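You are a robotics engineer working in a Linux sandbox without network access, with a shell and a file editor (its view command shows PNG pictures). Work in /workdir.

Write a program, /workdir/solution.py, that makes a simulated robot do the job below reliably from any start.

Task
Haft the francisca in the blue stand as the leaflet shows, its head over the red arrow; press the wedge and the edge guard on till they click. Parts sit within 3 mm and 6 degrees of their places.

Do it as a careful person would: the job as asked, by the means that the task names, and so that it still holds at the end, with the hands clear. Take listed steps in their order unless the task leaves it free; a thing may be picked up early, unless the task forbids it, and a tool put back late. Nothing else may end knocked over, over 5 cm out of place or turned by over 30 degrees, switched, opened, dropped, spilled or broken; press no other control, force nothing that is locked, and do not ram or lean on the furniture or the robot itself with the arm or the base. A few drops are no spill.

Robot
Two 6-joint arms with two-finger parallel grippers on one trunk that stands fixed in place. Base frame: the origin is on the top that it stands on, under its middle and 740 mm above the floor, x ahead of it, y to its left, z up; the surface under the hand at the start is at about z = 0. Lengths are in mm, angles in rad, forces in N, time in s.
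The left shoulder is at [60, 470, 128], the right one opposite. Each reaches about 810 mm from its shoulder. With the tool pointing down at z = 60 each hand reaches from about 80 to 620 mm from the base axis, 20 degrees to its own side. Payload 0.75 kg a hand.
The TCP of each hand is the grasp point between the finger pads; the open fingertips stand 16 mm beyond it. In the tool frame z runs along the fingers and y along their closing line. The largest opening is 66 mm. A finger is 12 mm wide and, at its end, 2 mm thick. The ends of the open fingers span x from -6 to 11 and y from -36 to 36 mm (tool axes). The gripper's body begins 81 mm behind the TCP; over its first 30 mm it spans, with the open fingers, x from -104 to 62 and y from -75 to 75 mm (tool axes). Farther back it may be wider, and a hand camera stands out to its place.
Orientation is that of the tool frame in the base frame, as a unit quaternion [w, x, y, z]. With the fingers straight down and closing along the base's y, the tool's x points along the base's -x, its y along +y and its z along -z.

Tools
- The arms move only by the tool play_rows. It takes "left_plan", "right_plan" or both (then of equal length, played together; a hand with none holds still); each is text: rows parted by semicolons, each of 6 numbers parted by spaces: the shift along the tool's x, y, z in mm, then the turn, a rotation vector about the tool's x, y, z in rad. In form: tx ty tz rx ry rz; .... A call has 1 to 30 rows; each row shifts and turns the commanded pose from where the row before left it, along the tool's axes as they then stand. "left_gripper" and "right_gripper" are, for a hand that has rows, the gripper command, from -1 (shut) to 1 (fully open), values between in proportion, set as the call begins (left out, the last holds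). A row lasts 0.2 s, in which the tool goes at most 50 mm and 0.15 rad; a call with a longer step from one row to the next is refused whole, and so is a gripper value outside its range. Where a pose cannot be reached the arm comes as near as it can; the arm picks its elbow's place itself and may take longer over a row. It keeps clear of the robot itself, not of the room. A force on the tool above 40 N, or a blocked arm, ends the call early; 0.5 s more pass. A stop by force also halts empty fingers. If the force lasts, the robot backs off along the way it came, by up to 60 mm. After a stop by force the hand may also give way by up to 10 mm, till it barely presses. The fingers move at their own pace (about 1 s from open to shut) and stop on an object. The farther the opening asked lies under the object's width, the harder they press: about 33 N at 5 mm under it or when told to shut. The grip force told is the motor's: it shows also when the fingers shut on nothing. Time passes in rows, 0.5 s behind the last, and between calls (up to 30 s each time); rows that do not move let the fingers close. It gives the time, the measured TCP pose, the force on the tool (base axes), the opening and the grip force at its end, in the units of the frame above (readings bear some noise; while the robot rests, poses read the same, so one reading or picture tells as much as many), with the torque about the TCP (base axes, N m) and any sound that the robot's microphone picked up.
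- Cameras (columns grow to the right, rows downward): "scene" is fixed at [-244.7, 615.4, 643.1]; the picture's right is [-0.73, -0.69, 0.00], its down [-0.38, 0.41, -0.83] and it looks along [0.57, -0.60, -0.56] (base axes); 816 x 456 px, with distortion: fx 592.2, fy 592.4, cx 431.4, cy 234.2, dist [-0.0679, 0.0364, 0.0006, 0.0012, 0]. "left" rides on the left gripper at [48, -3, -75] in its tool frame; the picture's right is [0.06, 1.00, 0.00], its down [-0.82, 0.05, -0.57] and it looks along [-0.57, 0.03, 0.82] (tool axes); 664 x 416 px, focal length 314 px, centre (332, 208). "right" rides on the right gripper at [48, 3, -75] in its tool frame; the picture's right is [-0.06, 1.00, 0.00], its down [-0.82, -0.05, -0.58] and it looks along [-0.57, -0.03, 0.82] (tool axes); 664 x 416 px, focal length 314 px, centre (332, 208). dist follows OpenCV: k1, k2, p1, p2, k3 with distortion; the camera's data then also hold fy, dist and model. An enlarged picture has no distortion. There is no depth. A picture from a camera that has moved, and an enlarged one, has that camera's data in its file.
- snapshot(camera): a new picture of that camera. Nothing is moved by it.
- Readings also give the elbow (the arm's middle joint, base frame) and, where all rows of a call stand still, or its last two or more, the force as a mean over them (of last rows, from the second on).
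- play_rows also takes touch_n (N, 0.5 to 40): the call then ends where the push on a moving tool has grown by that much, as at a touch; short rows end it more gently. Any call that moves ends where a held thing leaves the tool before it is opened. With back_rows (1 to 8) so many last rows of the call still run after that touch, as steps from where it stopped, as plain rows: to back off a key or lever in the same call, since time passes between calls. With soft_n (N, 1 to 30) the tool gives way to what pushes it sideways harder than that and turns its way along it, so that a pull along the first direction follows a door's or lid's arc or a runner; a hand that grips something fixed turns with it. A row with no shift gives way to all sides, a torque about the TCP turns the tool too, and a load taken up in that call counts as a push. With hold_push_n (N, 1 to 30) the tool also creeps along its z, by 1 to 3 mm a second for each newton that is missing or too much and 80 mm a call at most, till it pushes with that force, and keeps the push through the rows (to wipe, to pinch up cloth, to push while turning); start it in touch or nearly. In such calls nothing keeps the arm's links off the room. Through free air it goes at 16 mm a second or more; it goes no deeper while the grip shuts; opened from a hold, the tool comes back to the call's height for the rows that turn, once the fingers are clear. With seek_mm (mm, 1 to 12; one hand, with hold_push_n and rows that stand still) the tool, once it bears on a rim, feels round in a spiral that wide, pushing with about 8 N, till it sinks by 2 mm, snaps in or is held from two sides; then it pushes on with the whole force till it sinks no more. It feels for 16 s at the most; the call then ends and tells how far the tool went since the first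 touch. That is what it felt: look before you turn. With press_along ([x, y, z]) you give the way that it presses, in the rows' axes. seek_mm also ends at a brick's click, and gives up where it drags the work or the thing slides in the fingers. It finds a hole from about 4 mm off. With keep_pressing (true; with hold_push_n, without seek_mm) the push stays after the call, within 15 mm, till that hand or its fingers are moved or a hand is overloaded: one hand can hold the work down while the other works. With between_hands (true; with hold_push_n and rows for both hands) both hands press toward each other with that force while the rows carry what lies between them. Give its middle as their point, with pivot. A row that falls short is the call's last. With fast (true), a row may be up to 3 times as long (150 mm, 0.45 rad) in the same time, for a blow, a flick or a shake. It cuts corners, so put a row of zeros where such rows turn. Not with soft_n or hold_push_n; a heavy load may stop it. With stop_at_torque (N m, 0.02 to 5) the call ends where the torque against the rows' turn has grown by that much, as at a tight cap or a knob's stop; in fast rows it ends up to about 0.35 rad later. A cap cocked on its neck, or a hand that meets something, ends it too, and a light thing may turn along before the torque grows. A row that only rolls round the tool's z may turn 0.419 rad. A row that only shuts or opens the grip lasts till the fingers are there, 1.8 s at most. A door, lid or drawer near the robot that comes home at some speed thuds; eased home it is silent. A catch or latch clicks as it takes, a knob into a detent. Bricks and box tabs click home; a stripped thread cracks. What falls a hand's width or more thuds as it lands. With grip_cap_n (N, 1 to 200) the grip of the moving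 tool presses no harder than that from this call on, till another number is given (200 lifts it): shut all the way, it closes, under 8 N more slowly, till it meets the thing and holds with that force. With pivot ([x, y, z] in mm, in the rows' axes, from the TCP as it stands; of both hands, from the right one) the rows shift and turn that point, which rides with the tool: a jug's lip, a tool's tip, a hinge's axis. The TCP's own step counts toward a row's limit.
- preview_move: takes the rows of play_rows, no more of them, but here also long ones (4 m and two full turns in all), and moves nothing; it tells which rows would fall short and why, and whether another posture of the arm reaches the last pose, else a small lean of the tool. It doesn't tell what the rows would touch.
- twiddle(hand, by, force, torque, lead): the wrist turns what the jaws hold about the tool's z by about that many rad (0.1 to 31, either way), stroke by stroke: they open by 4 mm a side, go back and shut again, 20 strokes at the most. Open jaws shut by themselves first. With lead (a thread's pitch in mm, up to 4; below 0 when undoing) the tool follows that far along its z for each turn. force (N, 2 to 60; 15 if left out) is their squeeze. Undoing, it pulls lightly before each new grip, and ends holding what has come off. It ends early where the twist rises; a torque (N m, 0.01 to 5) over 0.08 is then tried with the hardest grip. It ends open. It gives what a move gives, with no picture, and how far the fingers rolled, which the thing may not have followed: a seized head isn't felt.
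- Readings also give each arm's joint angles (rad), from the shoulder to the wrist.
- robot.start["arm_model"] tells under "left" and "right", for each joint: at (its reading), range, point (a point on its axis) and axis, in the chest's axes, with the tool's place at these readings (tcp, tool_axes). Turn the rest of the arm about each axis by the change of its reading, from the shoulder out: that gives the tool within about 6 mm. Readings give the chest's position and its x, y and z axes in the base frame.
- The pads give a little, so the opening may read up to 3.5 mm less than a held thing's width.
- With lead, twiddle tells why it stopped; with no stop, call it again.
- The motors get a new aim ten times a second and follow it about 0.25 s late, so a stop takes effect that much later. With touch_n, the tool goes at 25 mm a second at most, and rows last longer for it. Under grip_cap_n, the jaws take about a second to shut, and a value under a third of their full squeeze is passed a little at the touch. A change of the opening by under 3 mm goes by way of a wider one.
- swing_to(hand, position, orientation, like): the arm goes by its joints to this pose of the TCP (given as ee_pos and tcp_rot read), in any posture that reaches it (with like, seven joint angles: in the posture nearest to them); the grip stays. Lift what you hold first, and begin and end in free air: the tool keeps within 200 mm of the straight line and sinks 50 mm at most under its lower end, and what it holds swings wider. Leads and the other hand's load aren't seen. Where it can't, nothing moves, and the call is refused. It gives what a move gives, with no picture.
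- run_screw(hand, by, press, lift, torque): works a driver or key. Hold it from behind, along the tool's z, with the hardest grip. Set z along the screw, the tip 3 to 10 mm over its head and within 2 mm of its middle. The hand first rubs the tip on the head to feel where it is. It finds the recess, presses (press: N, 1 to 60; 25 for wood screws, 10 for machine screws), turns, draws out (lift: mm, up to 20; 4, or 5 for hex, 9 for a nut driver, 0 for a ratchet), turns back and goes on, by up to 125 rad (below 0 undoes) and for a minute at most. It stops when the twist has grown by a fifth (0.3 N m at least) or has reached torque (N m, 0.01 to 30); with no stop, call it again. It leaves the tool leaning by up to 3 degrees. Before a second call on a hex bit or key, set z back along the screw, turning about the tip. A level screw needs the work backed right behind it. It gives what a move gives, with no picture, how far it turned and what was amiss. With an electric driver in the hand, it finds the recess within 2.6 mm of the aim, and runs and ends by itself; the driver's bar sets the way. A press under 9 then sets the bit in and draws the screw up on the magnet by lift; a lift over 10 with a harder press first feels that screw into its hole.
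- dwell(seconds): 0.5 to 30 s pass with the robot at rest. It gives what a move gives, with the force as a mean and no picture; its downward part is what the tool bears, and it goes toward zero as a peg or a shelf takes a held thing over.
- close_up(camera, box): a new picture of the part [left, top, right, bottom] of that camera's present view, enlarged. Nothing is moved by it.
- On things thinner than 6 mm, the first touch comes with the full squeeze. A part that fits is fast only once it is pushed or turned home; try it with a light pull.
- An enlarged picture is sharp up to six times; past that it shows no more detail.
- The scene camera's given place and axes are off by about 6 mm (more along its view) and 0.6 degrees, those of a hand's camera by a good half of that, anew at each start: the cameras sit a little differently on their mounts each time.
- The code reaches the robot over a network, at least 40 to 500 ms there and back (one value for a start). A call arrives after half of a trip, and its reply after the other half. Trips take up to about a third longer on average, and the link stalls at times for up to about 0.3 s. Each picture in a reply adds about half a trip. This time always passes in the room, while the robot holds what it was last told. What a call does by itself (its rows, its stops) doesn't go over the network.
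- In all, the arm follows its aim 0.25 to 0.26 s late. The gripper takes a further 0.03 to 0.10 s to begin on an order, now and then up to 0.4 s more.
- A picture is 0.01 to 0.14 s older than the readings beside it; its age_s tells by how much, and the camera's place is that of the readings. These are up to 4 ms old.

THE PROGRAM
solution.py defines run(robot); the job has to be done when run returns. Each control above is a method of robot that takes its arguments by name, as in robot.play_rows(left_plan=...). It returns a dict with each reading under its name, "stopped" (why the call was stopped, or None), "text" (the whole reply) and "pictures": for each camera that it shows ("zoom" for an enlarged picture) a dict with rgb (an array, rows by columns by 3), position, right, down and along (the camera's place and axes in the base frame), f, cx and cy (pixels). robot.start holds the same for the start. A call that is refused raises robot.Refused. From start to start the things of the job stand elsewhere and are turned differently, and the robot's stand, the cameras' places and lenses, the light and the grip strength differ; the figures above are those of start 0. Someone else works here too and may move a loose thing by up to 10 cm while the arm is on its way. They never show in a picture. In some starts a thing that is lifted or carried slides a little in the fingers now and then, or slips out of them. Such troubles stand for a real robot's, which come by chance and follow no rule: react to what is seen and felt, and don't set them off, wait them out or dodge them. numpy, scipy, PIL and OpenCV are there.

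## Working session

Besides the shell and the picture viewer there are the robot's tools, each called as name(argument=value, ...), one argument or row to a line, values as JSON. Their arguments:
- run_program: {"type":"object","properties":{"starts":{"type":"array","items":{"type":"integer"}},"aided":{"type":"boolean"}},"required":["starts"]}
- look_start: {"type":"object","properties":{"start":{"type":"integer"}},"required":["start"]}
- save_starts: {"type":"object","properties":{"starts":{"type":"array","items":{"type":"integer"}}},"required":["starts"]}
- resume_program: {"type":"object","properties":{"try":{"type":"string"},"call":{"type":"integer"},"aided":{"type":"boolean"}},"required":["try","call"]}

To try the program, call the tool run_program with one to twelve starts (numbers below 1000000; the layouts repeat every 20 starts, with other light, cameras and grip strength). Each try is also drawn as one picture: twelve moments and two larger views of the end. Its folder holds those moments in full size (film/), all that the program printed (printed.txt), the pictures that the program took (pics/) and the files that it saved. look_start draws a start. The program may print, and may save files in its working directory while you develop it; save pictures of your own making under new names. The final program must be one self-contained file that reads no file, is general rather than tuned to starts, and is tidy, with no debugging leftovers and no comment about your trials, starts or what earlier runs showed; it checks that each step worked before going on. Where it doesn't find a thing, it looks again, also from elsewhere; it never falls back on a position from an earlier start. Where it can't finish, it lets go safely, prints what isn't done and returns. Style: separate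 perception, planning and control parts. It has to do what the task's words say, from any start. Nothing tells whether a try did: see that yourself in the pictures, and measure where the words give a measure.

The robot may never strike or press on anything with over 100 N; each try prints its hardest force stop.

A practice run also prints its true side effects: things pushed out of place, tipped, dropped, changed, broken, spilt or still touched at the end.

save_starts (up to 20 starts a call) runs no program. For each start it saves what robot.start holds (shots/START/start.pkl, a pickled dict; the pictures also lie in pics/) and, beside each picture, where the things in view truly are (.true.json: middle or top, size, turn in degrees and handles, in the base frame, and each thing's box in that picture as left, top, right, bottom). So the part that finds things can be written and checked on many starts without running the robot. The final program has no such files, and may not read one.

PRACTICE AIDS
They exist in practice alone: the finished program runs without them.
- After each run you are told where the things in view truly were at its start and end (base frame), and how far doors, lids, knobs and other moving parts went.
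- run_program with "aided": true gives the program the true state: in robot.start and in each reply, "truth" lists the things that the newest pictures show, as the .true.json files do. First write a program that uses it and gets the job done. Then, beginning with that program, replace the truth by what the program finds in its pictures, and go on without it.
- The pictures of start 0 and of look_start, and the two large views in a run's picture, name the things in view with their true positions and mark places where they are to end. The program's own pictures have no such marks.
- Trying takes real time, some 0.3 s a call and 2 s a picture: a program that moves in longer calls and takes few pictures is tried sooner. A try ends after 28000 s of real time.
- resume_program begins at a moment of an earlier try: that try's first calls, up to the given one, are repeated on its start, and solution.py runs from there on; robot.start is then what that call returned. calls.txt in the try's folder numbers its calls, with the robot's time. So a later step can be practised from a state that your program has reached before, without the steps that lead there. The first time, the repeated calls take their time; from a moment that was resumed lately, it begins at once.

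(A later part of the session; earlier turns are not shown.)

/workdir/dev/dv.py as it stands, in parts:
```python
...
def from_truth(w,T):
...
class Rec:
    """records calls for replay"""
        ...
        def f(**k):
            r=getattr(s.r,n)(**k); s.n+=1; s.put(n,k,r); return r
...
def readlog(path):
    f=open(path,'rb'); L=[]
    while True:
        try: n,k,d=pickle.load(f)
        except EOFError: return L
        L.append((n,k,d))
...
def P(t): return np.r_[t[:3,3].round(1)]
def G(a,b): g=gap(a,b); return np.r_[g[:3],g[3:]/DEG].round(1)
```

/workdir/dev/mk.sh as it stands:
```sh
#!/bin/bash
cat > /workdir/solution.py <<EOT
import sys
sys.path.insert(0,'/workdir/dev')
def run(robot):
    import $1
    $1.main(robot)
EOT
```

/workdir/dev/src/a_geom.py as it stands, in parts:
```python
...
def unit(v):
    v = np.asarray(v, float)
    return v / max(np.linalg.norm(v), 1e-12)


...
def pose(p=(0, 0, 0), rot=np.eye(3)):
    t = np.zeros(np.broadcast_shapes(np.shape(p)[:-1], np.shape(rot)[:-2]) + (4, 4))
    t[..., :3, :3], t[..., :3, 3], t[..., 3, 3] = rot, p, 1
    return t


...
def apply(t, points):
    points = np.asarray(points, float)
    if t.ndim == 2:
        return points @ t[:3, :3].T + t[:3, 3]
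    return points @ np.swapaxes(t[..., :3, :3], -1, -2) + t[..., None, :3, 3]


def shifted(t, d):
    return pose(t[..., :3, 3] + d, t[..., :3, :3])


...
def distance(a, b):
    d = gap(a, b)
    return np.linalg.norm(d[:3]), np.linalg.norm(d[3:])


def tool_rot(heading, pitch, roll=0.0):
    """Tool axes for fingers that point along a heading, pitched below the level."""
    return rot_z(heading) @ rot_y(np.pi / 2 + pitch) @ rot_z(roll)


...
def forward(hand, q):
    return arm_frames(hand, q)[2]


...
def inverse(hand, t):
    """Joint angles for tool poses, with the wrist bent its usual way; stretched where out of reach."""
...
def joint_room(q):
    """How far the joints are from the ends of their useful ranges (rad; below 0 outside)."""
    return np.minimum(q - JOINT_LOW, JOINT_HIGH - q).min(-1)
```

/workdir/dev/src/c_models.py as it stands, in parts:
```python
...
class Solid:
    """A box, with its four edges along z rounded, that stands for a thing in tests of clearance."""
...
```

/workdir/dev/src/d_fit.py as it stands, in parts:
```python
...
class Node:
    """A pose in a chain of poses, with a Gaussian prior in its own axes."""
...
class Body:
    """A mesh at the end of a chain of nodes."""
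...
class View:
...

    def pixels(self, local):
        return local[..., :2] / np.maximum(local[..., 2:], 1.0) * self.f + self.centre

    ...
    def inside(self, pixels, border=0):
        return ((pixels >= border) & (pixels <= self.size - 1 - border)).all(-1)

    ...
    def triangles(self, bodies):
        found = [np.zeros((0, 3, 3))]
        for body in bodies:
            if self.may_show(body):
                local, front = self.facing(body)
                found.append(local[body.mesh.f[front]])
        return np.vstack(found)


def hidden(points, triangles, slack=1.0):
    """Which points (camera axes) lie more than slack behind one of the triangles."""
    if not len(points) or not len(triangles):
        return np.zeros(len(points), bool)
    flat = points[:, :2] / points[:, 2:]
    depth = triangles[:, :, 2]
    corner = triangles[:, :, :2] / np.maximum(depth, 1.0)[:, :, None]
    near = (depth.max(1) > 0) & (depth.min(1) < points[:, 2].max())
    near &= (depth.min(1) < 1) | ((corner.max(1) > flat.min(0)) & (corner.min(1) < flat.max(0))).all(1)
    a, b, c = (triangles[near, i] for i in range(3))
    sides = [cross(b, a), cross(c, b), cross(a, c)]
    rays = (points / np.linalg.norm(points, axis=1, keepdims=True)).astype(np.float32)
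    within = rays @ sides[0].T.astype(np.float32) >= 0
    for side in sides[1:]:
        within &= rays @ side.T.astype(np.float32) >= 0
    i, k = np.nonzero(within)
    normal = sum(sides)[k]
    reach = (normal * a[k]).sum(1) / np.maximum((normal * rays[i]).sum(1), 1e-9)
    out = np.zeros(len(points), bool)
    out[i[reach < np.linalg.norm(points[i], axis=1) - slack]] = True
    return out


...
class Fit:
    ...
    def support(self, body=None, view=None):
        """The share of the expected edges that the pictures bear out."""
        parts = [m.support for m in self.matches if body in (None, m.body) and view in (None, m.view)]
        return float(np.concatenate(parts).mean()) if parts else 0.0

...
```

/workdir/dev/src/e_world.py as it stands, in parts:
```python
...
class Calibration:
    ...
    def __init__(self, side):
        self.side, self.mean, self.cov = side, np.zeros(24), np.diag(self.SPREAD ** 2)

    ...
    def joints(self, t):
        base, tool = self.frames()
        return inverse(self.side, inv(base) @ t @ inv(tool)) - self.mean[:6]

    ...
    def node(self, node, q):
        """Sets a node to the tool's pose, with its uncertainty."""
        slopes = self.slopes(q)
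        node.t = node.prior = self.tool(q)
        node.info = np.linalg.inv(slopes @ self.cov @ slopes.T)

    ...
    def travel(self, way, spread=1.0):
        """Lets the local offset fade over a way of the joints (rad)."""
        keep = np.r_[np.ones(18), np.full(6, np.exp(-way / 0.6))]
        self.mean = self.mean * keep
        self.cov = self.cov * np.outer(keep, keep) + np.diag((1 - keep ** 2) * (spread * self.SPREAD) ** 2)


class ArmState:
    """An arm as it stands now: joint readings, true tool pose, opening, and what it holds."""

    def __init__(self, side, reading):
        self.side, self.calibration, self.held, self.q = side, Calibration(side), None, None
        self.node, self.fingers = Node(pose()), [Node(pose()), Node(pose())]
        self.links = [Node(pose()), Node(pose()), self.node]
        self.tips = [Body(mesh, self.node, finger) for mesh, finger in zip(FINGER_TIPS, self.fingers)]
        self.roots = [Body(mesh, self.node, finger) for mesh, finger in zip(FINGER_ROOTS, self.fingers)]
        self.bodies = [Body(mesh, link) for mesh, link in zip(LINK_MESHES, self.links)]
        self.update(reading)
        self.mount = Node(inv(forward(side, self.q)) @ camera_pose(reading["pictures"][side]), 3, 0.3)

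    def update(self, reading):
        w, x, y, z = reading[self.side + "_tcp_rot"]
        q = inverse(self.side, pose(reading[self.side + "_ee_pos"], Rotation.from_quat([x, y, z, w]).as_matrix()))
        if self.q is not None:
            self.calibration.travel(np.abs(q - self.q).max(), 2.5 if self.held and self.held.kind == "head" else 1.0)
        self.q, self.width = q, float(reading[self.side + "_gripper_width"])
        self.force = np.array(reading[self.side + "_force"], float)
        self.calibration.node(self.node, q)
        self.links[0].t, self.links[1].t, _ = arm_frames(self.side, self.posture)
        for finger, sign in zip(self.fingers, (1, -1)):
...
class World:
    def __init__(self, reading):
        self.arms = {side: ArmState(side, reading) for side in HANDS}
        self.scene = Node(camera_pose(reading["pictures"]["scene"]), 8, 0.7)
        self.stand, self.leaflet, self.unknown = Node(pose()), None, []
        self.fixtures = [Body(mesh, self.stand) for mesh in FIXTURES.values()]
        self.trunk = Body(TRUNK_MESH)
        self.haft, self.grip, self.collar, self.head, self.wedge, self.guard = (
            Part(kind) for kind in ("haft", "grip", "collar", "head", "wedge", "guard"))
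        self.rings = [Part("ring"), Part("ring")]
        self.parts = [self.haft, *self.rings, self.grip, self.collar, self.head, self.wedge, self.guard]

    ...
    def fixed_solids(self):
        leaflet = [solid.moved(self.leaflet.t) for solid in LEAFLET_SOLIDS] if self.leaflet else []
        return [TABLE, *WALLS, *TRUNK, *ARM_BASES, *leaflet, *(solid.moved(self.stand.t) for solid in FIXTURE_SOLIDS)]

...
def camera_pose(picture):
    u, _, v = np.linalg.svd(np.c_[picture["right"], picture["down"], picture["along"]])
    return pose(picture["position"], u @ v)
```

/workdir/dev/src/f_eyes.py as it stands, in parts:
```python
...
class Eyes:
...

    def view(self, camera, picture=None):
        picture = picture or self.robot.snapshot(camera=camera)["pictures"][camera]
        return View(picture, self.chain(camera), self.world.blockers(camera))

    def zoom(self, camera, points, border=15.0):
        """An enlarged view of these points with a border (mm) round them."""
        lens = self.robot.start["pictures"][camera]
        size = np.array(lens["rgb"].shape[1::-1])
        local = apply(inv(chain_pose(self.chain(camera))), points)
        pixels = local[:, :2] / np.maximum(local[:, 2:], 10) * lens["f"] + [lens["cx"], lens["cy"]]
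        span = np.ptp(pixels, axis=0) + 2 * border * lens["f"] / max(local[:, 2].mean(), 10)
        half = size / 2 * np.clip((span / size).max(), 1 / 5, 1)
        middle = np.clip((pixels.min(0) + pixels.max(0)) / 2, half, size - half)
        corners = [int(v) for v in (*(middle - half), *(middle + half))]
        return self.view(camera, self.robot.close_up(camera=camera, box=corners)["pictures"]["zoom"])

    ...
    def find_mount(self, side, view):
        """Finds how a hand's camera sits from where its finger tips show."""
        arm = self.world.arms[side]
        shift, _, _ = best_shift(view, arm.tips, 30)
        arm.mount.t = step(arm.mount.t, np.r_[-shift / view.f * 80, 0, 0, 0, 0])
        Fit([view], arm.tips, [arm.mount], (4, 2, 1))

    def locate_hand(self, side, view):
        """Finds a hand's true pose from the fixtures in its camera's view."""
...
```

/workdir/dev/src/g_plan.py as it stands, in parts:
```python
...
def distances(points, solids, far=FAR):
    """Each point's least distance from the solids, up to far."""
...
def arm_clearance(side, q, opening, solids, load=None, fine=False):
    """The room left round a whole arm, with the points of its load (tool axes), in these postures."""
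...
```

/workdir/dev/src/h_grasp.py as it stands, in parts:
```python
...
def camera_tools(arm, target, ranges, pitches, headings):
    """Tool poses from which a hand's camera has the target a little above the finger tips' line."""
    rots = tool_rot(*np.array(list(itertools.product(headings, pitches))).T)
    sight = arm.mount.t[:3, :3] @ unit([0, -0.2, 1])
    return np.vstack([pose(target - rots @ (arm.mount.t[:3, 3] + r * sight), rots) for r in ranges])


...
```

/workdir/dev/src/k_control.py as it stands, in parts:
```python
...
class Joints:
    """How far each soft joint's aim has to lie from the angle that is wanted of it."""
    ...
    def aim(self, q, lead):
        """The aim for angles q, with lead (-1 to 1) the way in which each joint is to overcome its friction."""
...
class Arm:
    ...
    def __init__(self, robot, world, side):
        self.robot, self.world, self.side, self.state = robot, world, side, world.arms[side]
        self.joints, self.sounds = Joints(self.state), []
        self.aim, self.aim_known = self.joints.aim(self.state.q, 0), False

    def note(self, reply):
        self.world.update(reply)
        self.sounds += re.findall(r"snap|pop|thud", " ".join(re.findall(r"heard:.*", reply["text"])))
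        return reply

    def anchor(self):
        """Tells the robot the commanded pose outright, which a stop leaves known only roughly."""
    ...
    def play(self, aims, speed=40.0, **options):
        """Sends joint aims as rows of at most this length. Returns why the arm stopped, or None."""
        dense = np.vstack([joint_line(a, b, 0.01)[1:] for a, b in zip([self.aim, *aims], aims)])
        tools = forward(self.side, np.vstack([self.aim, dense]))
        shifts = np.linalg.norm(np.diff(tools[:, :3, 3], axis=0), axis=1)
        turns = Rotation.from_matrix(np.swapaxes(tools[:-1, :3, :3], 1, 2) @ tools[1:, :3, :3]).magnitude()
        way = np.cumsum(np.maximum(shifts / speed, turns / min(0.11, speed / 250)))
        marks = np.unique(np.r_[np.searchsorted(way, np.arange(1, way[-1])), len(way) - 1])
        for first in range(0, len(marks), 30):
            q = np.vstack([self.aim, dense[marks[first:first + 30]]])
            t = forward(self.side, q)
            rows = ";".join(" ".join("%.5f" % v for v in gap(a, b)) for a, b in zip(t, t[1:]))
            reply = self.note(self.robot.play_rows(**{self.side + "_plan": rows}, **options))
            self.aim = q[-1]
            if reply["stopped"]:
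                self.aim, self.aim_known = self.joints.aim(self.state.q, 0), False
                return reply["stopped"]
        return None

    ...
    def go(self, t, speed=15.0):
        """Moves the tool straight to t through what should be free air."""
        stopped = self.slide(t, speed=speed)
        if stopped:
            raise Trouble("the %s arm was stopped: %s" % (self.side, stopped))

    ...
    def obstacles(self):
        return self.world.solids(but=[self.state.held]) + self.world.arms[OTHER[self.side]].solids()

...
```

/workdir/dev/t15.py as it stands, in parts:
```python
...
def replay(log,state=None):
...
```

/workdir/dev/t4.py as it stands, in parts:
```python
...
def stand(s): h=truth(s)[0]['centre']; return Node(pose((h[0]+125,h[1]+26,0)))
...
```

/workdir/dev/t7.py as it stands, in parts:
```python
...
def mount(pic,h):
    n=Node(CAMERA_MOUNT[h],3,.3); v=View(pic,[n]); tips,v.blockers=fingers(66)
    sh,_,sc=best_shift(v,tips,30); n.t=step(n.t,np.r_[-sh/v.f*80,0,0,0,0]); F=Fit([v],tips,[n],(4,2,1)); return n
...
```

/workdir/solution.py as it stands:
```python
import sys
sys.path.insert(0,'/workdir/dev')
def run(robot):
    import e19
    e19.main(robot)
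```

```bash
cd /workdir/dev; python - <<'E'
from dv import *
np.set_printoptions(precision=4)
L=readlog('../runs/009_start17/log.pkl')
print(L[0][2]['pictures']['left']['right'], L[0][2]['left_tcp_rot'],L[0][2]['left_ee_pos'])
np.set_printoptions(precision=2)
def tp(d,h):
    a,x,y,z=d[h+'_tcp_rot']; return pose(d[h+'_ee_pos'],Rotation.from_quat([x,y,z,a]).as_matrix())
for h in HANDS: print(h,'start',(inv(tp(L[0][2],h))@camera_pose(L[0][2]['pictures'][h]))[:3,3])
for i,(n,k,d) in enumerate(L):
    if 'left_ee_pos' in d: last=d; ln=(n,[x for x in k if 'plan' in x])
    if n in('snapshot','close_up') and k['camera']!='scene':
        h=k['camera']; c=camera_pose(list(d['pictures'].values())[0]); nx=next(e for _,_,e in L[i:] if 'left_ee_pos' in e)
        print(i,n,h,ln,(inv(tp(last,h))@c)[:3,3],(inv(tp(nx,h))@c)[:3,3] if distance(tp(last,h),tp(nx,h))[0]<5 else '')
E
```

```text
[-0.0542  0.9984  0.0137] [-0.008, 0.003, 1.0, 0.006] [339.8, 242.6, 189.5]
left start [ 49.38  -2.09 -74.55]
right start [ 48.14   2.07 -75.39]
6 snapshot left ('play_rows', ['left_plan']) [ 48.74  -3.51 -74.37] 
8 snapshot left ('play_rows', ['left_plan']) [ 48.87  -2.39 -75.08] 
10 snapshot left ('play_rows', ['left_plan']) [ 48.07  -4.6  -74.83] 
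12 snapshot left ('play_rows', ['left_plan']) [ 48.97  -3.93 -74.64] 
15 snapshot right ('play_rows', ['right_plan']) [ 47.83   2.41 -74.95] 
17 snapshot right ('play_rows', ['right_plan']) [ 48.66   3.29 -75.47] 
19 snapshot right ('play_rows', ['right_plan']) [ 49.17   2.76 -75.87] 
23 snapshot left ('play_rows', ['left_plan']) [ 48.81  -4.19 -74.69] 
32 snapshot left ('play_rows', ['left_plan']) [ 48.21  -4.17 -74.97] [ 48.75  -4.51 -73.48]
37 snapshot left ('play_rows', ['left_plan']) [ 48.28  -2.82 -76.05] [ 44.37   0.34 -78.58]
38 close_up right ('play_rows', ['left_plan']) [ 48.29   3.12 -75.25] [ 48.35   3.21 -75.44]
39 snapshot right ('play_rows', ['left_plan']) [ 48.29   3.12 -75.25] [ 48.35   3.21 -75.44]
41 snapshot left ('play_rows', ['left_plan']) [ 47.66  -2.65 -75.62] [ 43.72  -5.05 -73.61]
42 close_up right ('play_rows', ['left_plan']) [ 48.22   3.12 -75.32] [ 48.29   3.17 -75.38]
```

```bash
cd /workdir/dev; python - <<'E'
from dv import *
def tp(d,h):
    a,x,y,z=d[h+'_tcp_rot']; return pose(d[h+'_ee_pos'],Rotation.from_quat([x,y,z,a]).as_matrix())
for r in ('009_start17','010_start17','014_start17'):
  L=[x for x in readlog('../runs/%s/log.pkl'%r) if 'left_ee_pos' in x[2]]
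  for (n0,k0,d0),(n,k,d),(n2,k2,d2) in zip(L,L[1:],L[2:]):
    for h in HANDS:
        if h+'_plan' in k and (h+'_plan' not in k2 and n2!='swing_to' or k2.get(h+'_plan')=='0 0 0 0 0 0') and k[h+'_plan']!='0 0 0 0 0 0':
            rows=np.array([x.split() for x in k[h+'_plan'].split(';')],float)
            print(h,len(rows),'last',rows[-1][:3].round(0),rows[-2][:3].round(0) if len(rows)>1 else '','after',G(tp(d,h),tp(d2,h)),round(d2['clock']-d['clock'],1))
E
```

```text
right 12 last [ 3. -1. -0.] [ 32. -16.  -4.] after [ 0.2 -0.5  0.3 -0.   0.1  0. ] 2.6
left 8 last [ 2.  1. -1.] [ 17.  11. -11.] after [ 1.   0.2  0.3  0.   0.1 -0.1] 4.5
right 10 last [ 7. -4. -0.] [ 30. -19.  -3.] after [ 0.7 -0.1  0.6 -0.  -0.   0. ] 4.1
left 14 last [-8. -9. 11.] [-17. -22.  26.] after [-0.7  0.   0.8  0.   0.2 -0. ] 1.1
left 1 last [ 4. -0.  3.]  after [ 0.9 -0.   0.2 -0.1  0.2  0.1] 1.3
left 5 last [  0.  -0. -13.] [  0.  -0. -13.] after [-0.7  0.3 -1.6 -0.  -0.2  0.1] 4.7
right 18 last [ 2. -2. 12.] [ 2. -8. 33.] after [-1.1 -1.4  0.7  0.1 -0.2 -0.1] 6.8
left 1 last [-20.  -2.   1.]  after [-0.5 -0.7 -0.1  0.3 -0.2  0. ] 1.1
left 12 last [1. 3. 2.] [ 6. 19. 11.] after [ 0.2  0.8  0.4 -0.1 -0.2  0.2] 1.2
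left 1 last [ 1.  0. 10.]  after [0.6 0.6 0.8 0.1 0.  0.2] 1.7
left 6 last [-5.  0. -3.] [-13.   0.  -8.] after [-0.9 -0.5 -0.4  0.1 -0.1 -0.1] 2.6
right 6 last [-13.   6. -13.] [-24.   9. -23.] after [-0.2  0.2 -0.4 -0.1 -0.1  0. ] 5.4
left 1 last [-13.  -4.  -4.]  after [ 0.3 -0.8 -0.2  0.2  0.2  0. ] 1.1
left 2 last [ -2.  -1. -22.] [ -2.  -1. -42.] after [ 0.4  1.4  0.1 -0.1  0.   0.1] 3.9
right 8 last [35. -2. 13.] [33. -2. 14.] after [ 1.5 -0.1  0.6 -0.1 -0.1  0. ] 1.1
right 1 last [-2.  0. -5.]  after [ 0.5  1.1  0.1 -0.2  0.1  0.1] 1.3
right 6 last [-4.  0. -2.] [-12.   1.  -5.] after [-1.2 -0.  -0.4  0.  -0.1 -0.1] 2.2
left 6 last [-13.   6. -15.] [-22.   8. -24.] after [-1.   0.2 -1.4 -0.1  0.   0.1] 5.4
right 1 last [-15.  -4.  -5.]  after [ 0.2  0.2 -0.  -0.2  0.2  0.1] 1.0
right 13 last [ 2. -0. -4.] [ 2. -0. -4.] after [ 1.2  0.8 -1.2 -0.2  0.1 -0.1] 5.9
left 13 last [-12. -11.  24.] [-14. -12.  24.] after [ 0.3 -0.3  1.3  0.2  0.  -0.1] 3.9
right 1 last [  8.  -1. -14.]  after [ 0.1  0.1 -0.3 -0.1  0.1 -0. ] 1.0
```

```bash
cd /workdir/dev; python - <<'E'
p='/workdir/dev/src/k_control.py'; s=open(p).read()
s=s.replace("""        for first in range(0, len(marks), 30):
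            q = np.vstack([self.aim, dense[marks[first:first + 30]]])
""","""        marks = np.r_[marks, marks[-1], marks[-1]]
        for first in range(0, len(marks), 30):
            q = np.vstack([self.aim, dense[marks[first:first + 30]]])
""")
s=s.replace("""        self.sounds += re.findall(r"snap|pop|thud", " ".join(re.findall(r"heard:.*", reply["text"])))
""","""        self.world.sounds += re.findall(r"[a-z]+", str(reply.get("heard") or ""))
""")
s=s.replace("self.joints, self.sounds = Joints(self.state), []","self.joints = Joints(self.state)")
open(p,'w').write(s)
p='/workdir/dev/src/e_world.py'; s=open(p).read()
s=s.replace("""        self.mount = Node(inv(forward(side, self.q)) @ camera_pose(reading["pictures"][side]), 3, 0.3)

    def update(self, reading):
        w, x, y, z = reading[self.side + "_tcp_rot"]
        q = inverse(self.side, pose(reading[self.side + "_ee_pos"], Rotation.from_quat([x, y, z, w]).as_matrix()))
        if self.q is not None:
            self.calibration.travel(np.abs(q - self.q).max(), 2.5 if self.held and self.held.kind == "head" else 1.0)
        self.q, self.width = q, float(reading[self.side + "_gripper_width"])
        self.force = np.array(reading[self.side + "_force"], float)
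        self.calibration.node(self.node, q)
""","""        self.told_mount = inv(forward(side, self.q)) @ camera_pose(picture)
        self.mount = Node(self.told_mount, 3, 0.3)

    def update(self, reading):
        w, x, y, z = reading[self.side + "_tcp_rot"]
        self.width = float(reading[self.side + "_gripper_width"])
        self.force = np.array(reading[self.side + "_force"], float)
        self.move(pose(reading[self.side + "_ee_pos"], Rotation.from_quat([x, y, z, w]).as_matrix()))

    def move(self, told):
        q = inverse(self.side, told)
        if self.q is not None:
            self.calibration.travel(np.abs(q - self.q).max(), 2.5 if self.held and self.held.kind == "head" else 1.0)
        self.q = q
        self.calibration.node(self.node, q)
""")
s=s.replace("def __init__(self, side, reading):","def __init__(self, side, reading, picture):")
s=s.replace("""    def __init__(self, reading):
        self.arms = {side: ArmState(side, reading) for side in HANDS}
        self.scene = Node(camera_pose(reading["pictures"]["scene"]), 8, 0.7)
        self.stand, self.leaflet, self.unknown = Node(pose()), None, []
""","""    def __init__(self, reading, pictures):
        self.arms = {side: ArmState(side, reading, pictures[side]) for side in HANDS}
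        self.scene = Node(camera_pose(pictures["scene"]), 8, 0.7)
        self.stand, self.leaflet, self.unknown, self.sounds = Node(pose()), None, [], []
""")
open(p,'w').write(s)
p='/workdir/dev/src/f_eyes.py'; s=open(p).read()
s=s.replace("""        picture = picture or self.robot.snapshot(camera=camera)["pictures"][camera]
""","""        picture = picture or self.robot.snapshot(camera=camera)["pictures"][camera]
        arm = self.world.arms.get(camera)
        if arm and not zoomed:
            arm.move(camera_pose(picture) @ inv(arm.told_mount))
""").replace("def view(self, camera, picture=None):","def view(self, camera, picture=None, zoomed=False):").replace("""["pictures"]["zoom"])""","""["pictures"]["zoom"], True)""")
open(p,'w').write(s)
E
python - <<'E'
from dv import *
L=readlog('../runs/009_start17/log.pkl')
print([G(camera_pose(L[38][2]['pictures']['zoom']),camera_pose(L[39][2]['pictures']['right']))],{a:b for a,b in L[38][2]['pictures']['zoom'].items() if a!='png'})
E
```

```text
[array([ 0.,  0., -0., -0.,  0., -0.])] {'position': array([399. , -73.6,  98.4]), 'right': array([-0.91, -0.41,  0.07]), 'down': array([-0.02,  0.21,  0.98]), 'along': array([-0.41,  0.89, -0.2 ]), 'f': 758.1, 'cx': 321.1, 'cy': 239.4, 'age_s': 0.028}
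```

```bash
cd /workdir/dev; python - <<'E'
p='/workdir/dev/src/f_eyes.py'; s=open(p).read()
s=s.replace("if arm and not zoomed:","if arm:").replace(", zoomed=False","").replace("""["pictures"]["zoom"], True)""","""["pictures"]["zoom"])""")
open(p,'w').write(s)
p='/workdir/dev/src/d_fit.py'; s=open(p).read()
s=s.replace("""    def pixels(self, local):""","""    def freeze(self, node):
        \"\"\"Keeps the view usable after the robot has moved on, with its camera at this node.\"\"\"
        self.chain, self.blockers = [node], [Body(body.mesh, Node(body.t)) for body in self.blockers]
        return self

    def pixels(self, local):""")
s=s.replace("""def hidden(points""","""    def shows(self, points, bodies=(), border=4):
        local = apply(inv(self.t), points)
        seen = (local[:, 2] > 20) & self.inside(self.pixels(local), border)
        seen[seen] = ~hidden(local[seen], self.triangles([*bodies, *self.blockers]))
        return seen


def hidden(points""").replace("        return np.vstack(found)\n\n\n    def shows","        return np.vstack(found)\n\n    def shows")
open(p,'w').write(s)
E
cat > src/i_search.py <<'E'


UNSEEN_THINGS = Solid(-100, 700, -600, 600, 0, 105)


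def park_tool(side):
    return pose((230, -SIDE[side] * 400, 330), tool_rot(SIDE[side] * 20 * DEG, 80 * DEG))


def calibration_tools(arm, stand):
    """For each of some unlike postures, tool poses from which the stand is in view."""
    sign = SIDE[arm.side]
    return [camera_tools(arm, stand[:3, 3] + [-20, -sign * aside, 0], (350, 300, 260), [pitch * DEG],
                         sign * np.array([heading, heading + 15, heading - 15]) * DEG)
            for heading, pitch, aside in ((60, 95, 0), (15, 75, 0), (100, 65, 0), (60, 105, 170))]


class Coverage:
    """How much each spot of the table still needs to be looked at."""

    def __init__(self, world, middle, radius):
        grid = np.array([(x, y, 20.0) for x in range(-60, 661, 30) for y in range(-570, 571, 30)])
        self.spots = grid[distances(grid, world.fixed_solids()) > 5]
        self.need = np.exp(-(np.linalg.norm(self.spots - middle, axis=1) / radius) ** 4)

    def worth(self, eyes):
        """How good a look at each spot a camera at each of these places can have."""
        rays = eyes[:, None] - self.spots
        ranges = np.linalg.norm(rays, axis=2)
        return np.clip((750 - ranges) / 300, 0, 1) * np.clip(rays[..., 2] / ranges * 2.5 - 0.8, 0, 1)

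    def mark(self, view, bodies):
        self.need *= 1 - 0.85 * self.worth(view.t[None, :3, 3])[0] * view.shows(self.spots, bodies, 15)

    def tools(self, arm, solids):
        """The tool poses from which a hand's camera sees most of what is needed, and how much that is."""
        places = np.array(list(itertools.product(range(40, 541, 70), range(-490, 491, 70), (220, 300))), float)
        out = places - SHOULDER[arm.side]
        tools = np.vstack([pose(places, tool_rot(np.arctan2(out[:, 1], out[:, 0]), pitch * DEG, roll * DEG))
                           for pitch in (70, 90, 110) for roll in (-60, 0, 60)])
        tools = tools[joint_room(inverse(arm.side, tools)) > 0.1]
        cameras = tools @ arm.mount.t
        local = apply(inv(cameras), self.spots)
        u, v = np.moveaxis(local[..., :2] / np.maximum(local[..., 2:], 1), -1, 0)
        free = (np.abs(v) < 0.58) & (np.abs(u) < np.where(v < -0.3, 0.95, 0.33 + 0.35 * v))
        gain = (free * self.worth(cameras[:, :3, 3])) @ self.need
        best = np.argsort(-gain)[:80]
        best = best[arm_clearance(arm.side, inverse(arm.side, tools[best]), OPEN, solids) > 25][:6]
        return list(tools[best]), gain[best].max(initial=0)
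E
cat > e20.py <<'E'
from dv import *
def main(robot):
    r=Rec(robot); rd=r.dwell(seconds=1.0); pics={c:r.snapshot(camera=c)['pictures'][c] for c in HANDS}; pics['scene']=robot.start['pictures']['scene']
    w=World(rd,pics); from_truth(w,robot.start['truth']); e=Eyes(r,w); A={h:Arm(r,w,h) for h in HANDS}; out=[]; errs=[]
    for h in HANDS: e.find_mount(h,e.view(h,pics[h]))
    w.unknown=[UNSEEN_THINGS]
    def keep(tag,vs,mm=1.5,deg=.4):
        n=Node(vs[0].t,mm,deg)
        for t,v in zip(tag,vs): v.freeze(n); u=copy.copy(v); u.smooth=None; out.append((t,u))
    keep([('scene',None)],[e.view('scene',pics['scene'])],8,.7)
    for h in HANDS: A[h].anchor(); A[h].go(shifted(w.arms[h].t,(345-w.arms[h].t[2,3])*Z),30)
    for h in HANDS: A[h].travel(park_tool(h))
    keep([('scene',None)],[e.view('scene')],8,.7)
    cov=Coverage(w,w.stand.t[:3,3]-[30,0,0],600); zoomed={p:0 for p in w.parts}
    def look(h,tools):
        A[h].travel(*tools); errs.append(min(distance(t,w.arms[h].t) for t in tools)); t0=w.arms[h].t; v=e.view(h); good,f=e.locate_hand(h,v); print(h[0],int(good),round(f.support(),2),f.seen(),G(t0,w.arms[h].t))
        cov.mark(v,w.fixtures); vs=[v]; tag=[(h,None)]
        for i,p in enumerate(w.parts):
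            if p.kind not in PLACES and zoomed[p]<3 and v.shows(p.t[None,:3,3],border=10)[0] and np.linalg.norm(p.t[:3,3]-v.t[:3,3])<560:
                zoomed[p]+=1; vs.append(e.zoom(h,p.t[None,:3,3],60 if p.kind in('grip','guard') else 40)); tag.append((h,i))
        keep(tag,vs)
    for h in HANDS:
        for T in calibration_tools(w.arms[h],w.stand.t):
            T=T[arm_clearance(h,inverse(h,T),OPEN,A[h].obstacles())>25]
            if len(T): look(h,T[:3])
            else: print('skip')
        A[h].travel(park_tool(h))
    for h in HANDS:
        for k in range(2):
            T,g=cov.tools(w.arms[h],A[h].obstacles()); print('gain',round(g),'left',round(cov.need.sum())); look(h,T)
        A[h].travel(park_tool(h))
    print('left',round(cov.need.sum()),list(zoomed.values()),'err',np.array(errs)[:,0])
    pickle.dump((w,out,robot.start['truth']),open('views.pkl','wb'))
E
./mk.sh e20
```

```text
(no output)
```

run_program(
  starts=[20,21],
  aided=true,
)

```text
start 20: the program ran to its end; ended at 80 s after 46 calls; force stops 0; side effects: none; picture: runs/026_start20/film.png
truly, at the start (base frame, mm): short hickory haft middle [195.0, -46.0, 25.0], turned 0.0 degrees; leather grip middle [171.0, 244.0, 18.0], turned 95.0 degrees; brass grip ring middle [422.0, 296.0, 7.0], turned 140.0 degrees; copper collar middle [270.0, -18.0, 22.0], turned 14.0 degrees; blunt francisca head middle [350.0, -324.0, 73.0], turned 91.0 degrees; walnut wedge middle [264.0, -275.0, 32.0], turned -90.0 degrees; red leather edge guard middle [249.0, -484.0, 14.0], turned -28.0 degrees; leaflet middle [564.0, 240.0, 133.0], turned -90.0 degrees
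truly, at the end (base frame, mm): short hickory haft middle [195.0, -46.0, 25.0], turned 0.0 degrees; brass grip ring middle [507.0, -17.0, 7.0], turned -117.0 degrees; leather grip middle [171.0, 244.0, 18.0], turned 95.0 degrees; copper collar middle [270.0, -18.0, 22.0], turned 14.0 degrees; blunt francisca head middle [350.0, -324.0, 73.0], turned 91.0 degrees; walnut wedge middle [264.0, -275.0, 32.0], turned -90.0 degrees; red leather edge guard middle [249.0, -484.0, 14.0], turned -28.0 degrees; leaflet middle [564.0, 240.0, 133.0], turned -90.0 degrees
l 1 0.71 696 [-3.3 -1.5  1.4 -1.5 -0.1  2.2]
l 1 0.58 609 [ 0.1 -0.9  1.2 -0.4 -0.  -0.1]
l 1 0.63 655 [-0.   0.5 -1.2 -0.6 -0.3 -0.2]
l 1 0.69 531 [-2.   1.2 -0.9 -0.   0.   0. ]
r 1 0.7 661 [-2.6  9.1 -0.2 -1.3 -1.9  2.5]
r 1 0.63 640 [-0.1  1.  -0.5  0.1 -0.1 -0.2]
r 1 0.65 560 [ 2.   0.6 -1.   0.4  0.1 -0.2]
r 1 0.69 638 [-0.3 -1.   0.1 -0.1  0.  -0. ]
gain 60 left 309
l 1 0.68 429 [-1.7  0.5 -1.8 -0.1 -0.1 -0. ]
gain 48 left 239
l 1 0.62 399 [ 0.7  1.2  0.1  0.  -0.1  0.2]
gain 54 left 201
r 1 0.77 163 [-0.7 -0.6  0.2 -0.   0.1  0.1]
gain 35 left 151
r 1 0.85 136 [ 0.4 -1.   0.3  0.3 -0.1  0.2]
left 115 [0, 3, 0, 1, 3, 0, 0, 1] err [18.71 17.68 15.87 17.3   5.16  1.26  1.11  1.34 14.08 18.63  0.97  2.36]

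start 21: the program ran to its end; ended at 92 s after 51 calls; force stops 0; side effects: none; picture: runs/026_start21/film.png
truly, at the start (base frame, mm): short hickory haft middle [245.0, 4.0, 25.0], turned 0.0 degrees; brass grip ring middle [486.0, 27.0, 7.0], turned 13.0 degrees; leather grip middle [311.0, 241.0, 55.0], turned -40.0 degrees; brass grip ring middle [473.0, 345.0, 7.0], turned 144.0 degrees; copper collar middle [417.0, 129.0, 14.0], turned 43.0 degrees; blunt francisca head middle [400.0, -274.0, 73.0], turned 91.0 degrees; walnut wedge middle [315.0, -225.0, 32.0], turned -90.0 degrees; red leather edge guard middle [442.0, -46.0, 19.0], turned -24.0 degrees; leaflet middle [614.0, 290.0, 133.0], turned -90.0 degrees
truly, at the end (base frame, mm): short hickory haft middle [245.0, 4.0, 25.0], turned 0.0 degrees; leather grip middle [311.0, 241.0, 55.0], turned -40.0 degrees; brass grip ring middle [473.0, 345.0, 7.0], turned 144.0 degrees; blunt francisca head middle [400.0, -274.0, 73.0], turned 91.0 degrees; walnut wedge middle [315.0, -225.0, 32.0], turned -90.0 degrees; red leather edge guard middle [442.0, -46.0, 19.0], turned -24.0 degrees
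l 1 0.77 703 [ 0.7 -3.6 -2.7  1.1 -1.3 -5.3]
l 1 0.65 614 [-2.7 -1.2 -1.1 -0.   0.3 -0.1]
l 1 0.67 636 [-0.1  0.3  0.6  0.  -0.2 -0.1]
l 1 0.75 552 [-1.8  1.  -0.5  0.  -0.1  0.2]
skip
r 1 0.56 609 [ 2.6  1.2  0.8 -0.2  0.2  1.4]
r 1 0.61 532 [ 0.5 -1.3 -1.8  0.7 -0.3 -0. ]
r 1 0.66 634 [ 0.1 -0.8 -0.2 -0.2  0.1 -0.1]
gain 70 left 352
l 1 0.72 576 [-1.5 -1.  -1.6 -0.3  0.1  0. ]
gain 67 left 271
l 1 0.86 104 [-2.   2.1  0.1  0.1 -0.1 -0. ]
gain 58 left 201
r 1 0.65 256 [ 0.4  0.4 -0.8 -0.  -0.1  0.1]
gain 35 left 144
r 0 0.65 89 [ 1.2 -0.6  0.1 -0.1 -0.1 -0.1]
left 112 [0, 3, 3, 3, 3, 0, 0, 3] err [ 8.46  6.8   6.    6.87 25.8  27.33 25.18  7.72  4.96 24.03 25.19]
```

```bash
cd /workdir/dev; python - <<'E'
from t15 import *
L=readlog('../runs/026_start21/log.pkl')
for i,(n,k,d) in enumerate(L[:10]): print(i,n,{a:(b if len(str(b))<150 else str(b)[:60]) for a,b in k.items()},d['text'][:100].replace('\n','|'))
for o in replay('../runs/026_start21/log.pkl'): print(o['i'],o['h'],len(o['A']),(o['A'][-1]-o['q'])/DEG)
E
```

```text
0 start {} clock: 0.0|left_ee_pos: [378.8, 174.8, 187.9]|left_tcp_rot: [-0.009, 0.003, 1.0, 0.008]|left_force: 
1 dwell {'seconds': 1.0} clock: 2.2|left_ee_pos: [379.2, 174.3, 187.7]|left_tcp_rot: [-0.007, 0.003, 1.0, 0.006]|left_force: 
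2 snapshot {'camera': 'left'} taken
3 snapshot {'camera': 'right'} taken
4 swing_to {'hand': 'left', 'position': [379.9446899328371, 173.60890515928384, 198.44943006462276], 'orientation': [np.float64(0.0032497269283838018), np.float64(0.0030044454473258844), np.float64(0.9999843012814518), np.float64(-0.0034365350415487095)], 'like': [0.7469007273504429, 0.2570109882690658, 0.0, 1.3296335897791498, 0.0006564829349738341, 1.5455113454040224, 0.7408782593717121]} clock: 4.5|left_ee_pos: [378.9, 174.6, 187.7]|left_tcp_rot: [-0.008, 0.003, 1.0, 0.007]|left_force: 
5 play_rows {'left_plan': '0.01906 0.01162 -32.18583 0.00247 -0.00288 0.00006;-0.46407 '} clock: 6.3|left_ee_pos: [378.7, 173.2, 335.3]|left_tcp_rot: [-0.006, 0.005, 1.0, 0.007]|left_force: 
6 swing_to {'hand': 'right', 'position': [338.66201903725334, -96.15484336401389, 241.24725528948844], 'orientation': [np.float64(0.003808703893889521), np.float64(-0.00399648012384533), np.float64(0.9999736180603531), np.float64(0.004720710174909014)], 'like': [0.9304287219791516, 0.39007602960151067, 0.0, 0.9851967517752644, -0.00042574275518416293, 1.7541958341559565, 0.9223554117698134]} clock: 7.2|left_ee_pos: [378.7, 173.3, 335.7]|left_tcp_rot: [-0.006, 0.005, 1.0, 0.007]|left_force: 
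7 play_rows {'right_plan': '-0.12497 0.19214 -31.25339 0.01093 0.00781 0.00012;0.62710 -'} clock: 8.5|left_ee_pos: [378.8, 173.3, 335.8]|left_tcp_rot: [-0.006, 0.005, 1.0, 0.007]|left_force: 
8 play_rows {'left_plan': '-7.52810 11.54727 2.20797 0.04952 -0.06368 0.03182;11.02722 '} clock: 11.5|left_ee_pos: [227.8, 400.7, 321.9]|left_tcp_rot: [0.088, 0.171, 0.981, -0.016]|left_forc
9 play_rows {'right_plan': '-8.16055 18.36601 30.16166 0.01024 0.01666 0.01859;-4.38186 '} clock: 15.9|left_ee_pos: [227.7, 400.8, 321.4]|left_tcp_rot: [0.087, 0.171, 0.981, -0.016]|left_forc
5 left 9 [ -0.22   4.86 -12.88   0.18   7.06   0.09]
7 right 7 [ 0.09  0.93 -9.02 -0.1   6.51 -0.07]
8 left 12 [-0.36  0.68 -2.47 -0.14  1.27 -0.61]
9 right 19 [-2.62 -1.34 -3.58  0.59  3.98 -2.38]
11 left 13 [ 0.24 -0.06 -3.25  0.12  2.02 -0.34]
16 left 11 [ 0.15 -1.3  -1.82  0.08  1.58 -0.34]
23 left 18 [-0.25 -1.48 -1.23 -0.01  1.32  0.26]
28 left 13 [ 0.34 -0.37 -2.31 -0.3   1.42 -0.  ]
32 left 11 [-0.31 -0.02 -1.77 -0.08  1.29  0.25]
33 right 19 [ 0.95 -3.17 -1.13 -0.33  2.4   0.64]
35 right 18 [-0.91 -4.92 -0.03 -0.11  3.01  0.29]
38 right 13 [ 0.02 -2.85 -1.29 -0.45  2.79  0.02]
40 right 12 [-3.79 -1.64 -4.39  0.85  4.84 -3.24]
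41 left 9 [ 0.05  0.37 -2.07 -0.12  1.57 -0.27]
44 left 21 [ 0.26  0.33 -3.16  0.22  1.68 -0.18]
46 left 24 [-0.33  0.19 -2.03 -0.2   1.32 -0.14]
47 right 19 [-1.53 -1.63 -3.78  0.32  4.47 -1.58]
49 right 31 [ 1.4  -1.59 -3.58 -0.47  3.64  0.8 ]
51 right 26 [-2.65 -1.26 -3.75  0.52  3.95 -2.19]
```

```bash
cd /workdir/dev; python - <<'E'
from t15 import *
for r in ('026_start21','026_start20','025_start17','025_start3'):
  L=readlog('../runs/%s/log.pkl'%r); prev=None
  for i,(n,k,d) in enumerate(L[:10]):
    if n=='swing_to':
        h=k['hand']; print(r,h,np.round(k['position'],1),prev[h+'_ee_pos'],d[h+'_ee_pos'],round(d['clock']-prev['clock'],1),[l for l in d['text'].split('\n') if not l.startswith(('left','right','chest','clock'))],d['stopped'])
    if 'clock' in d: prev=d
E
```

```text
026_start21 left [379.9 173.6 198.4] [379.2, 174.3, 187.7] [378.9, 174.6, 187.7] 2.3 [] None
026_start21 right [338.7 -96.2 241.2] [338.9, -95.8, 229.1] [338.3, -96.6, 229.2] 0.9 [] None
026_start20 left [384.7 163.5 198.6] [384.0, 164.1, 187.4] [383.6, 164.4, 187.3] 1.8 [] None
026_start20 right [ 371.8 -188.9  198.7] [371.0, -189.7, 188.7] [369.7, -190.3, 188.8] 0.9 [] None
025_start17 left [340.7 241.9 197.1] [339.8, 242.6, 189.5] [339.9, 242.5, 189.5] 1.4 [] None
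025_start17 right [342.2 -76.4 196.1] [341.9, -76.8, 186.8] [341.5, -76.9, 186.7] 0.9 [] None
025_start3 left [346.5  65.4 230.5] [346.6, 65.2, 221.1] [346.1, 66.2, 221.1] 1.5 [] None
025_start3 right [ 296.6 -191.7  271. ] [296.8, -191.5, 263.4] [297.4, -190.8, 263.4] 1.0 [] None
```

```bash
cd /workdir/dev; python - <<'E'
from t15 import *
for r in ('026_start21','026_start20'):
  L=readlog('../runs/%s/log.pkl'%r); prev=None
  for i,(n,k,d) in enumerate(L):
    x=[l for l in d['text'].split('\n') if not l.startswith(('left_','right_','chest','clock','taken')) and 'allow a turn' not in l and 'times;' not in l]
    if x and n!='start': print(r,i,n,x,d['stopped'])
  for o in replay('../runs/%s/log.pkl'%r)[:2]: print(o['A'][-1],o['q'])
E
```

```text
026_start21 5 play_rows ['left hand out of reach, approached as far as the arm can: row 5 (row 5: joint 5 at its end (1 is at the shoulder); short by 4.0 mm and 0.0 rad)'] None
026_start21 7 play_rows ['right hand out of reach, approached as far as the arm can: row 3 (row 3: joint 5 at its end (1 is at the shoulder); short by 9.0 mm and 0.0 rad)'] None
[0.75 0.56 0.28 0.   2.3  0.74] [ 0.75  0.47  0.51 -0.    2.18  0.74]
[ 0.93  0.61  0.21 -0.    2.31  0.92] [0.93 0.59 0.36 0.   2.2  0.92]
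026_start20 5 play_rows ['left hand out of reach, approached as far as the arm can: row 5 (row 5: joint 5 at its end (1 is at the shoulder); short by 10.0 mm and 0.0 rad)'] None
[0.76 0.59 0.2  0.   2.33 0.75] [ 0.76  0.51  0.45 -0.    2.2   0.75]
[ 0.73  0.39  0.59 -0.    2.17  0.73] [ 0.74  0.4   0.6  -0.    2.18  0.73]
```

```bash
cd /workdir/dev; python - <<'E'
p='/workdir/dev/src/k_control.py'; s=open(p).read()
s=s.replace("""            if reply["stopped"]:
                self.aim, self.aim_known = self.joints.aim(self.state.q, 0), False
                return reply["stopped"]
""","""            if reply["stopped"] or "out of reach" in reply["text"]:
                self.aim, self.aim_known = self.joints.aim(self.state.q, 0), False
                return reply["stopped"] or "the pose is out of reach"
""")
open(p,'w').write(s)
p='/workdir/dev/src/i_search.py'; s=open(p).read()
s=s.replace("""def park_tool(side):""","""def raised_tool(arm):
    \"\"\"A pose above everything on the table, as straight above the tool as the joints allow.\"\"\"
    home = unit((SHOULDER[arm.side] - arm.t[:3, 3]) * [1, 1, 0])
    tools = shifted(arm.t, np.outer(np.arange(0, 200, 10), home) + (335 - arm.t[2, 3]) * Z)
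    return tools[np.argmax(joint_room(inverse(arm.side, tools)) > 0)]


def park_tool(side):""")
open(p,'w').write(s)
p='e20.py'; s=open(p).read()
s=s.replace("A[h].go(shifted(w.arms[h].t,(345-w.arms[h].t[2,3])*Z),30)","A[h].go(raised_tool(w.arms[h]),30)")
s=s.replace("from_truth(w,robot.start['truth'])","from_truth(w,alltruth(robot.start['truth']))").replace("robot.start['truth']),open","alltruth(robot.start['truth'])),open")
s=s.replace("print(h[0],int(good),round(f.support(),2),f.seen(),G(t0,w.arms[h].t))","(not good or f.support()<.55) and print(h[0],int(good),round(f.support(),2),f.seen(),G(t0,w.arms[h].t))").replace(" print('gain',round(g),'left',round(cov.need.sum()));","")
open(p,'w').write(s)
open('dv.py','a').write('''
def full(s):
    """union of the things listed beside the three start pictures"""
    T=[]
    for c in ('scene','left','right'):
        for t in json.load(open(f'/workdir/shots/{s%20}/pics/000_{c}.true.json'))['things']:
            if not any(t['name']==u['name'] and t['centre']==u['centre'] for u in T): T.append(t)
    return T
def layout_of(T):
    key=lambda T:{t['name']:t['centre'] for t in T if 'ring' not in t['name']}
    a=key(T); return min(range(20),key=lambda s: np.mean([np.abs(np.array(a[k])-v).sum() for k,v in key(full(s)).items() if k in a]))
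def alltruth(T): return full(layout_of(T))
''')
E
python - <<'E'
from dv import *
for s in range(20):
    T=full(s); st=pickle.load(open(f'../shots/{s}/start.pkl','rb')); w=World(st,st['pictures'])
    print(s,len(T),sorted(set(['haft','ring','grip','collar','head','wedge','guard','leaflet'])-set(t['name'].split()[-1] for t in T)),sum('ring' in t['name'].split()[-1] for t in T),[P(raised_tool(w.arms[h]))-P(w.arms[h].t) for h in HANDS])
E
```

```text
0 9 [] 2 [array([-35.9,  48. ,  86.1]), array([  0. ,   0. , 146.4])]
1 9 [] 2 [array([  0. ,   0. , 123.9]), array([-14.6, -26.2, 147.1])]
2 9 [] 2 [array([ 0. ,  0. , 53.8]), array([-14.6, -26.2, 146.8])]
3 9 [] 2 [array([-52. ,  73.5, 113.9]), array([ 0. ,  0. , 71.7])]
4 9 [] 2 [array([-57.2,  82. , 148.7]), array([  0. ,   0. , 108.2])]
5 9 [] 2 [array([  0. ,   0. , 146.1]), array([-24.3, -31.8, 114.7])]
6 9 [] 2 [array([-46.6,  65.1, 148.3]), array([ 0. ,  0. , 51.6])]
7 9 [] 2 [array([-46.7,  65. , 148.4]), array([  0. ,   0. , 118.8])]
8 9 [] 2 [array([ -7.4,   6.7, 146.4]), array([-6.3, -7.8, 77.5])]
9 9 [] 2 [array([ 0. ,  0. , 47.3]), array([  0.,   0., 133.])]
10 9 [] 2 [array([-6.3,  7.7, 82. ]), array([ -4.9,  -8.7, 146.7])]
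11 9 [] 2 [array([-30.4,  39.7,  98.2]), array([ -9.8, -17.4,  82.7])]
12 9 [] 2 [array([ 0. ,  0. , 58.4]), array([-51.6, -73.8, 148.3])]
13 9 [] 2 [array([ 0.,  0., 43.]), array([-35.7, -35. , 147.3])]
14 9 [] 2 [array([-46.9,  64.8, 126.3]), array([ 0. ,  0. , 58.2])]
15 9 [] 2 [array([ 0. ,  0. , 95.5]), array([-19.3, -35. , 100.4])]
16 9 [] 2 [array([-30.1,  39.9, 108.5]), array([ 0. ,  0. , 28.2])]
17 9 [] 2 [array([  0. ,   0. , 145.5]), array([-46.6, -65. , 148.2])]
18 9 [] 2 [array([ 0. ,  0. , 95.2]), array([ -9.8, -17.4, 146.6])]
19 9 [] 2 [array([ 0. ,  0. , 55.1]), array([-51.7, -73.6, 148.4])]
```

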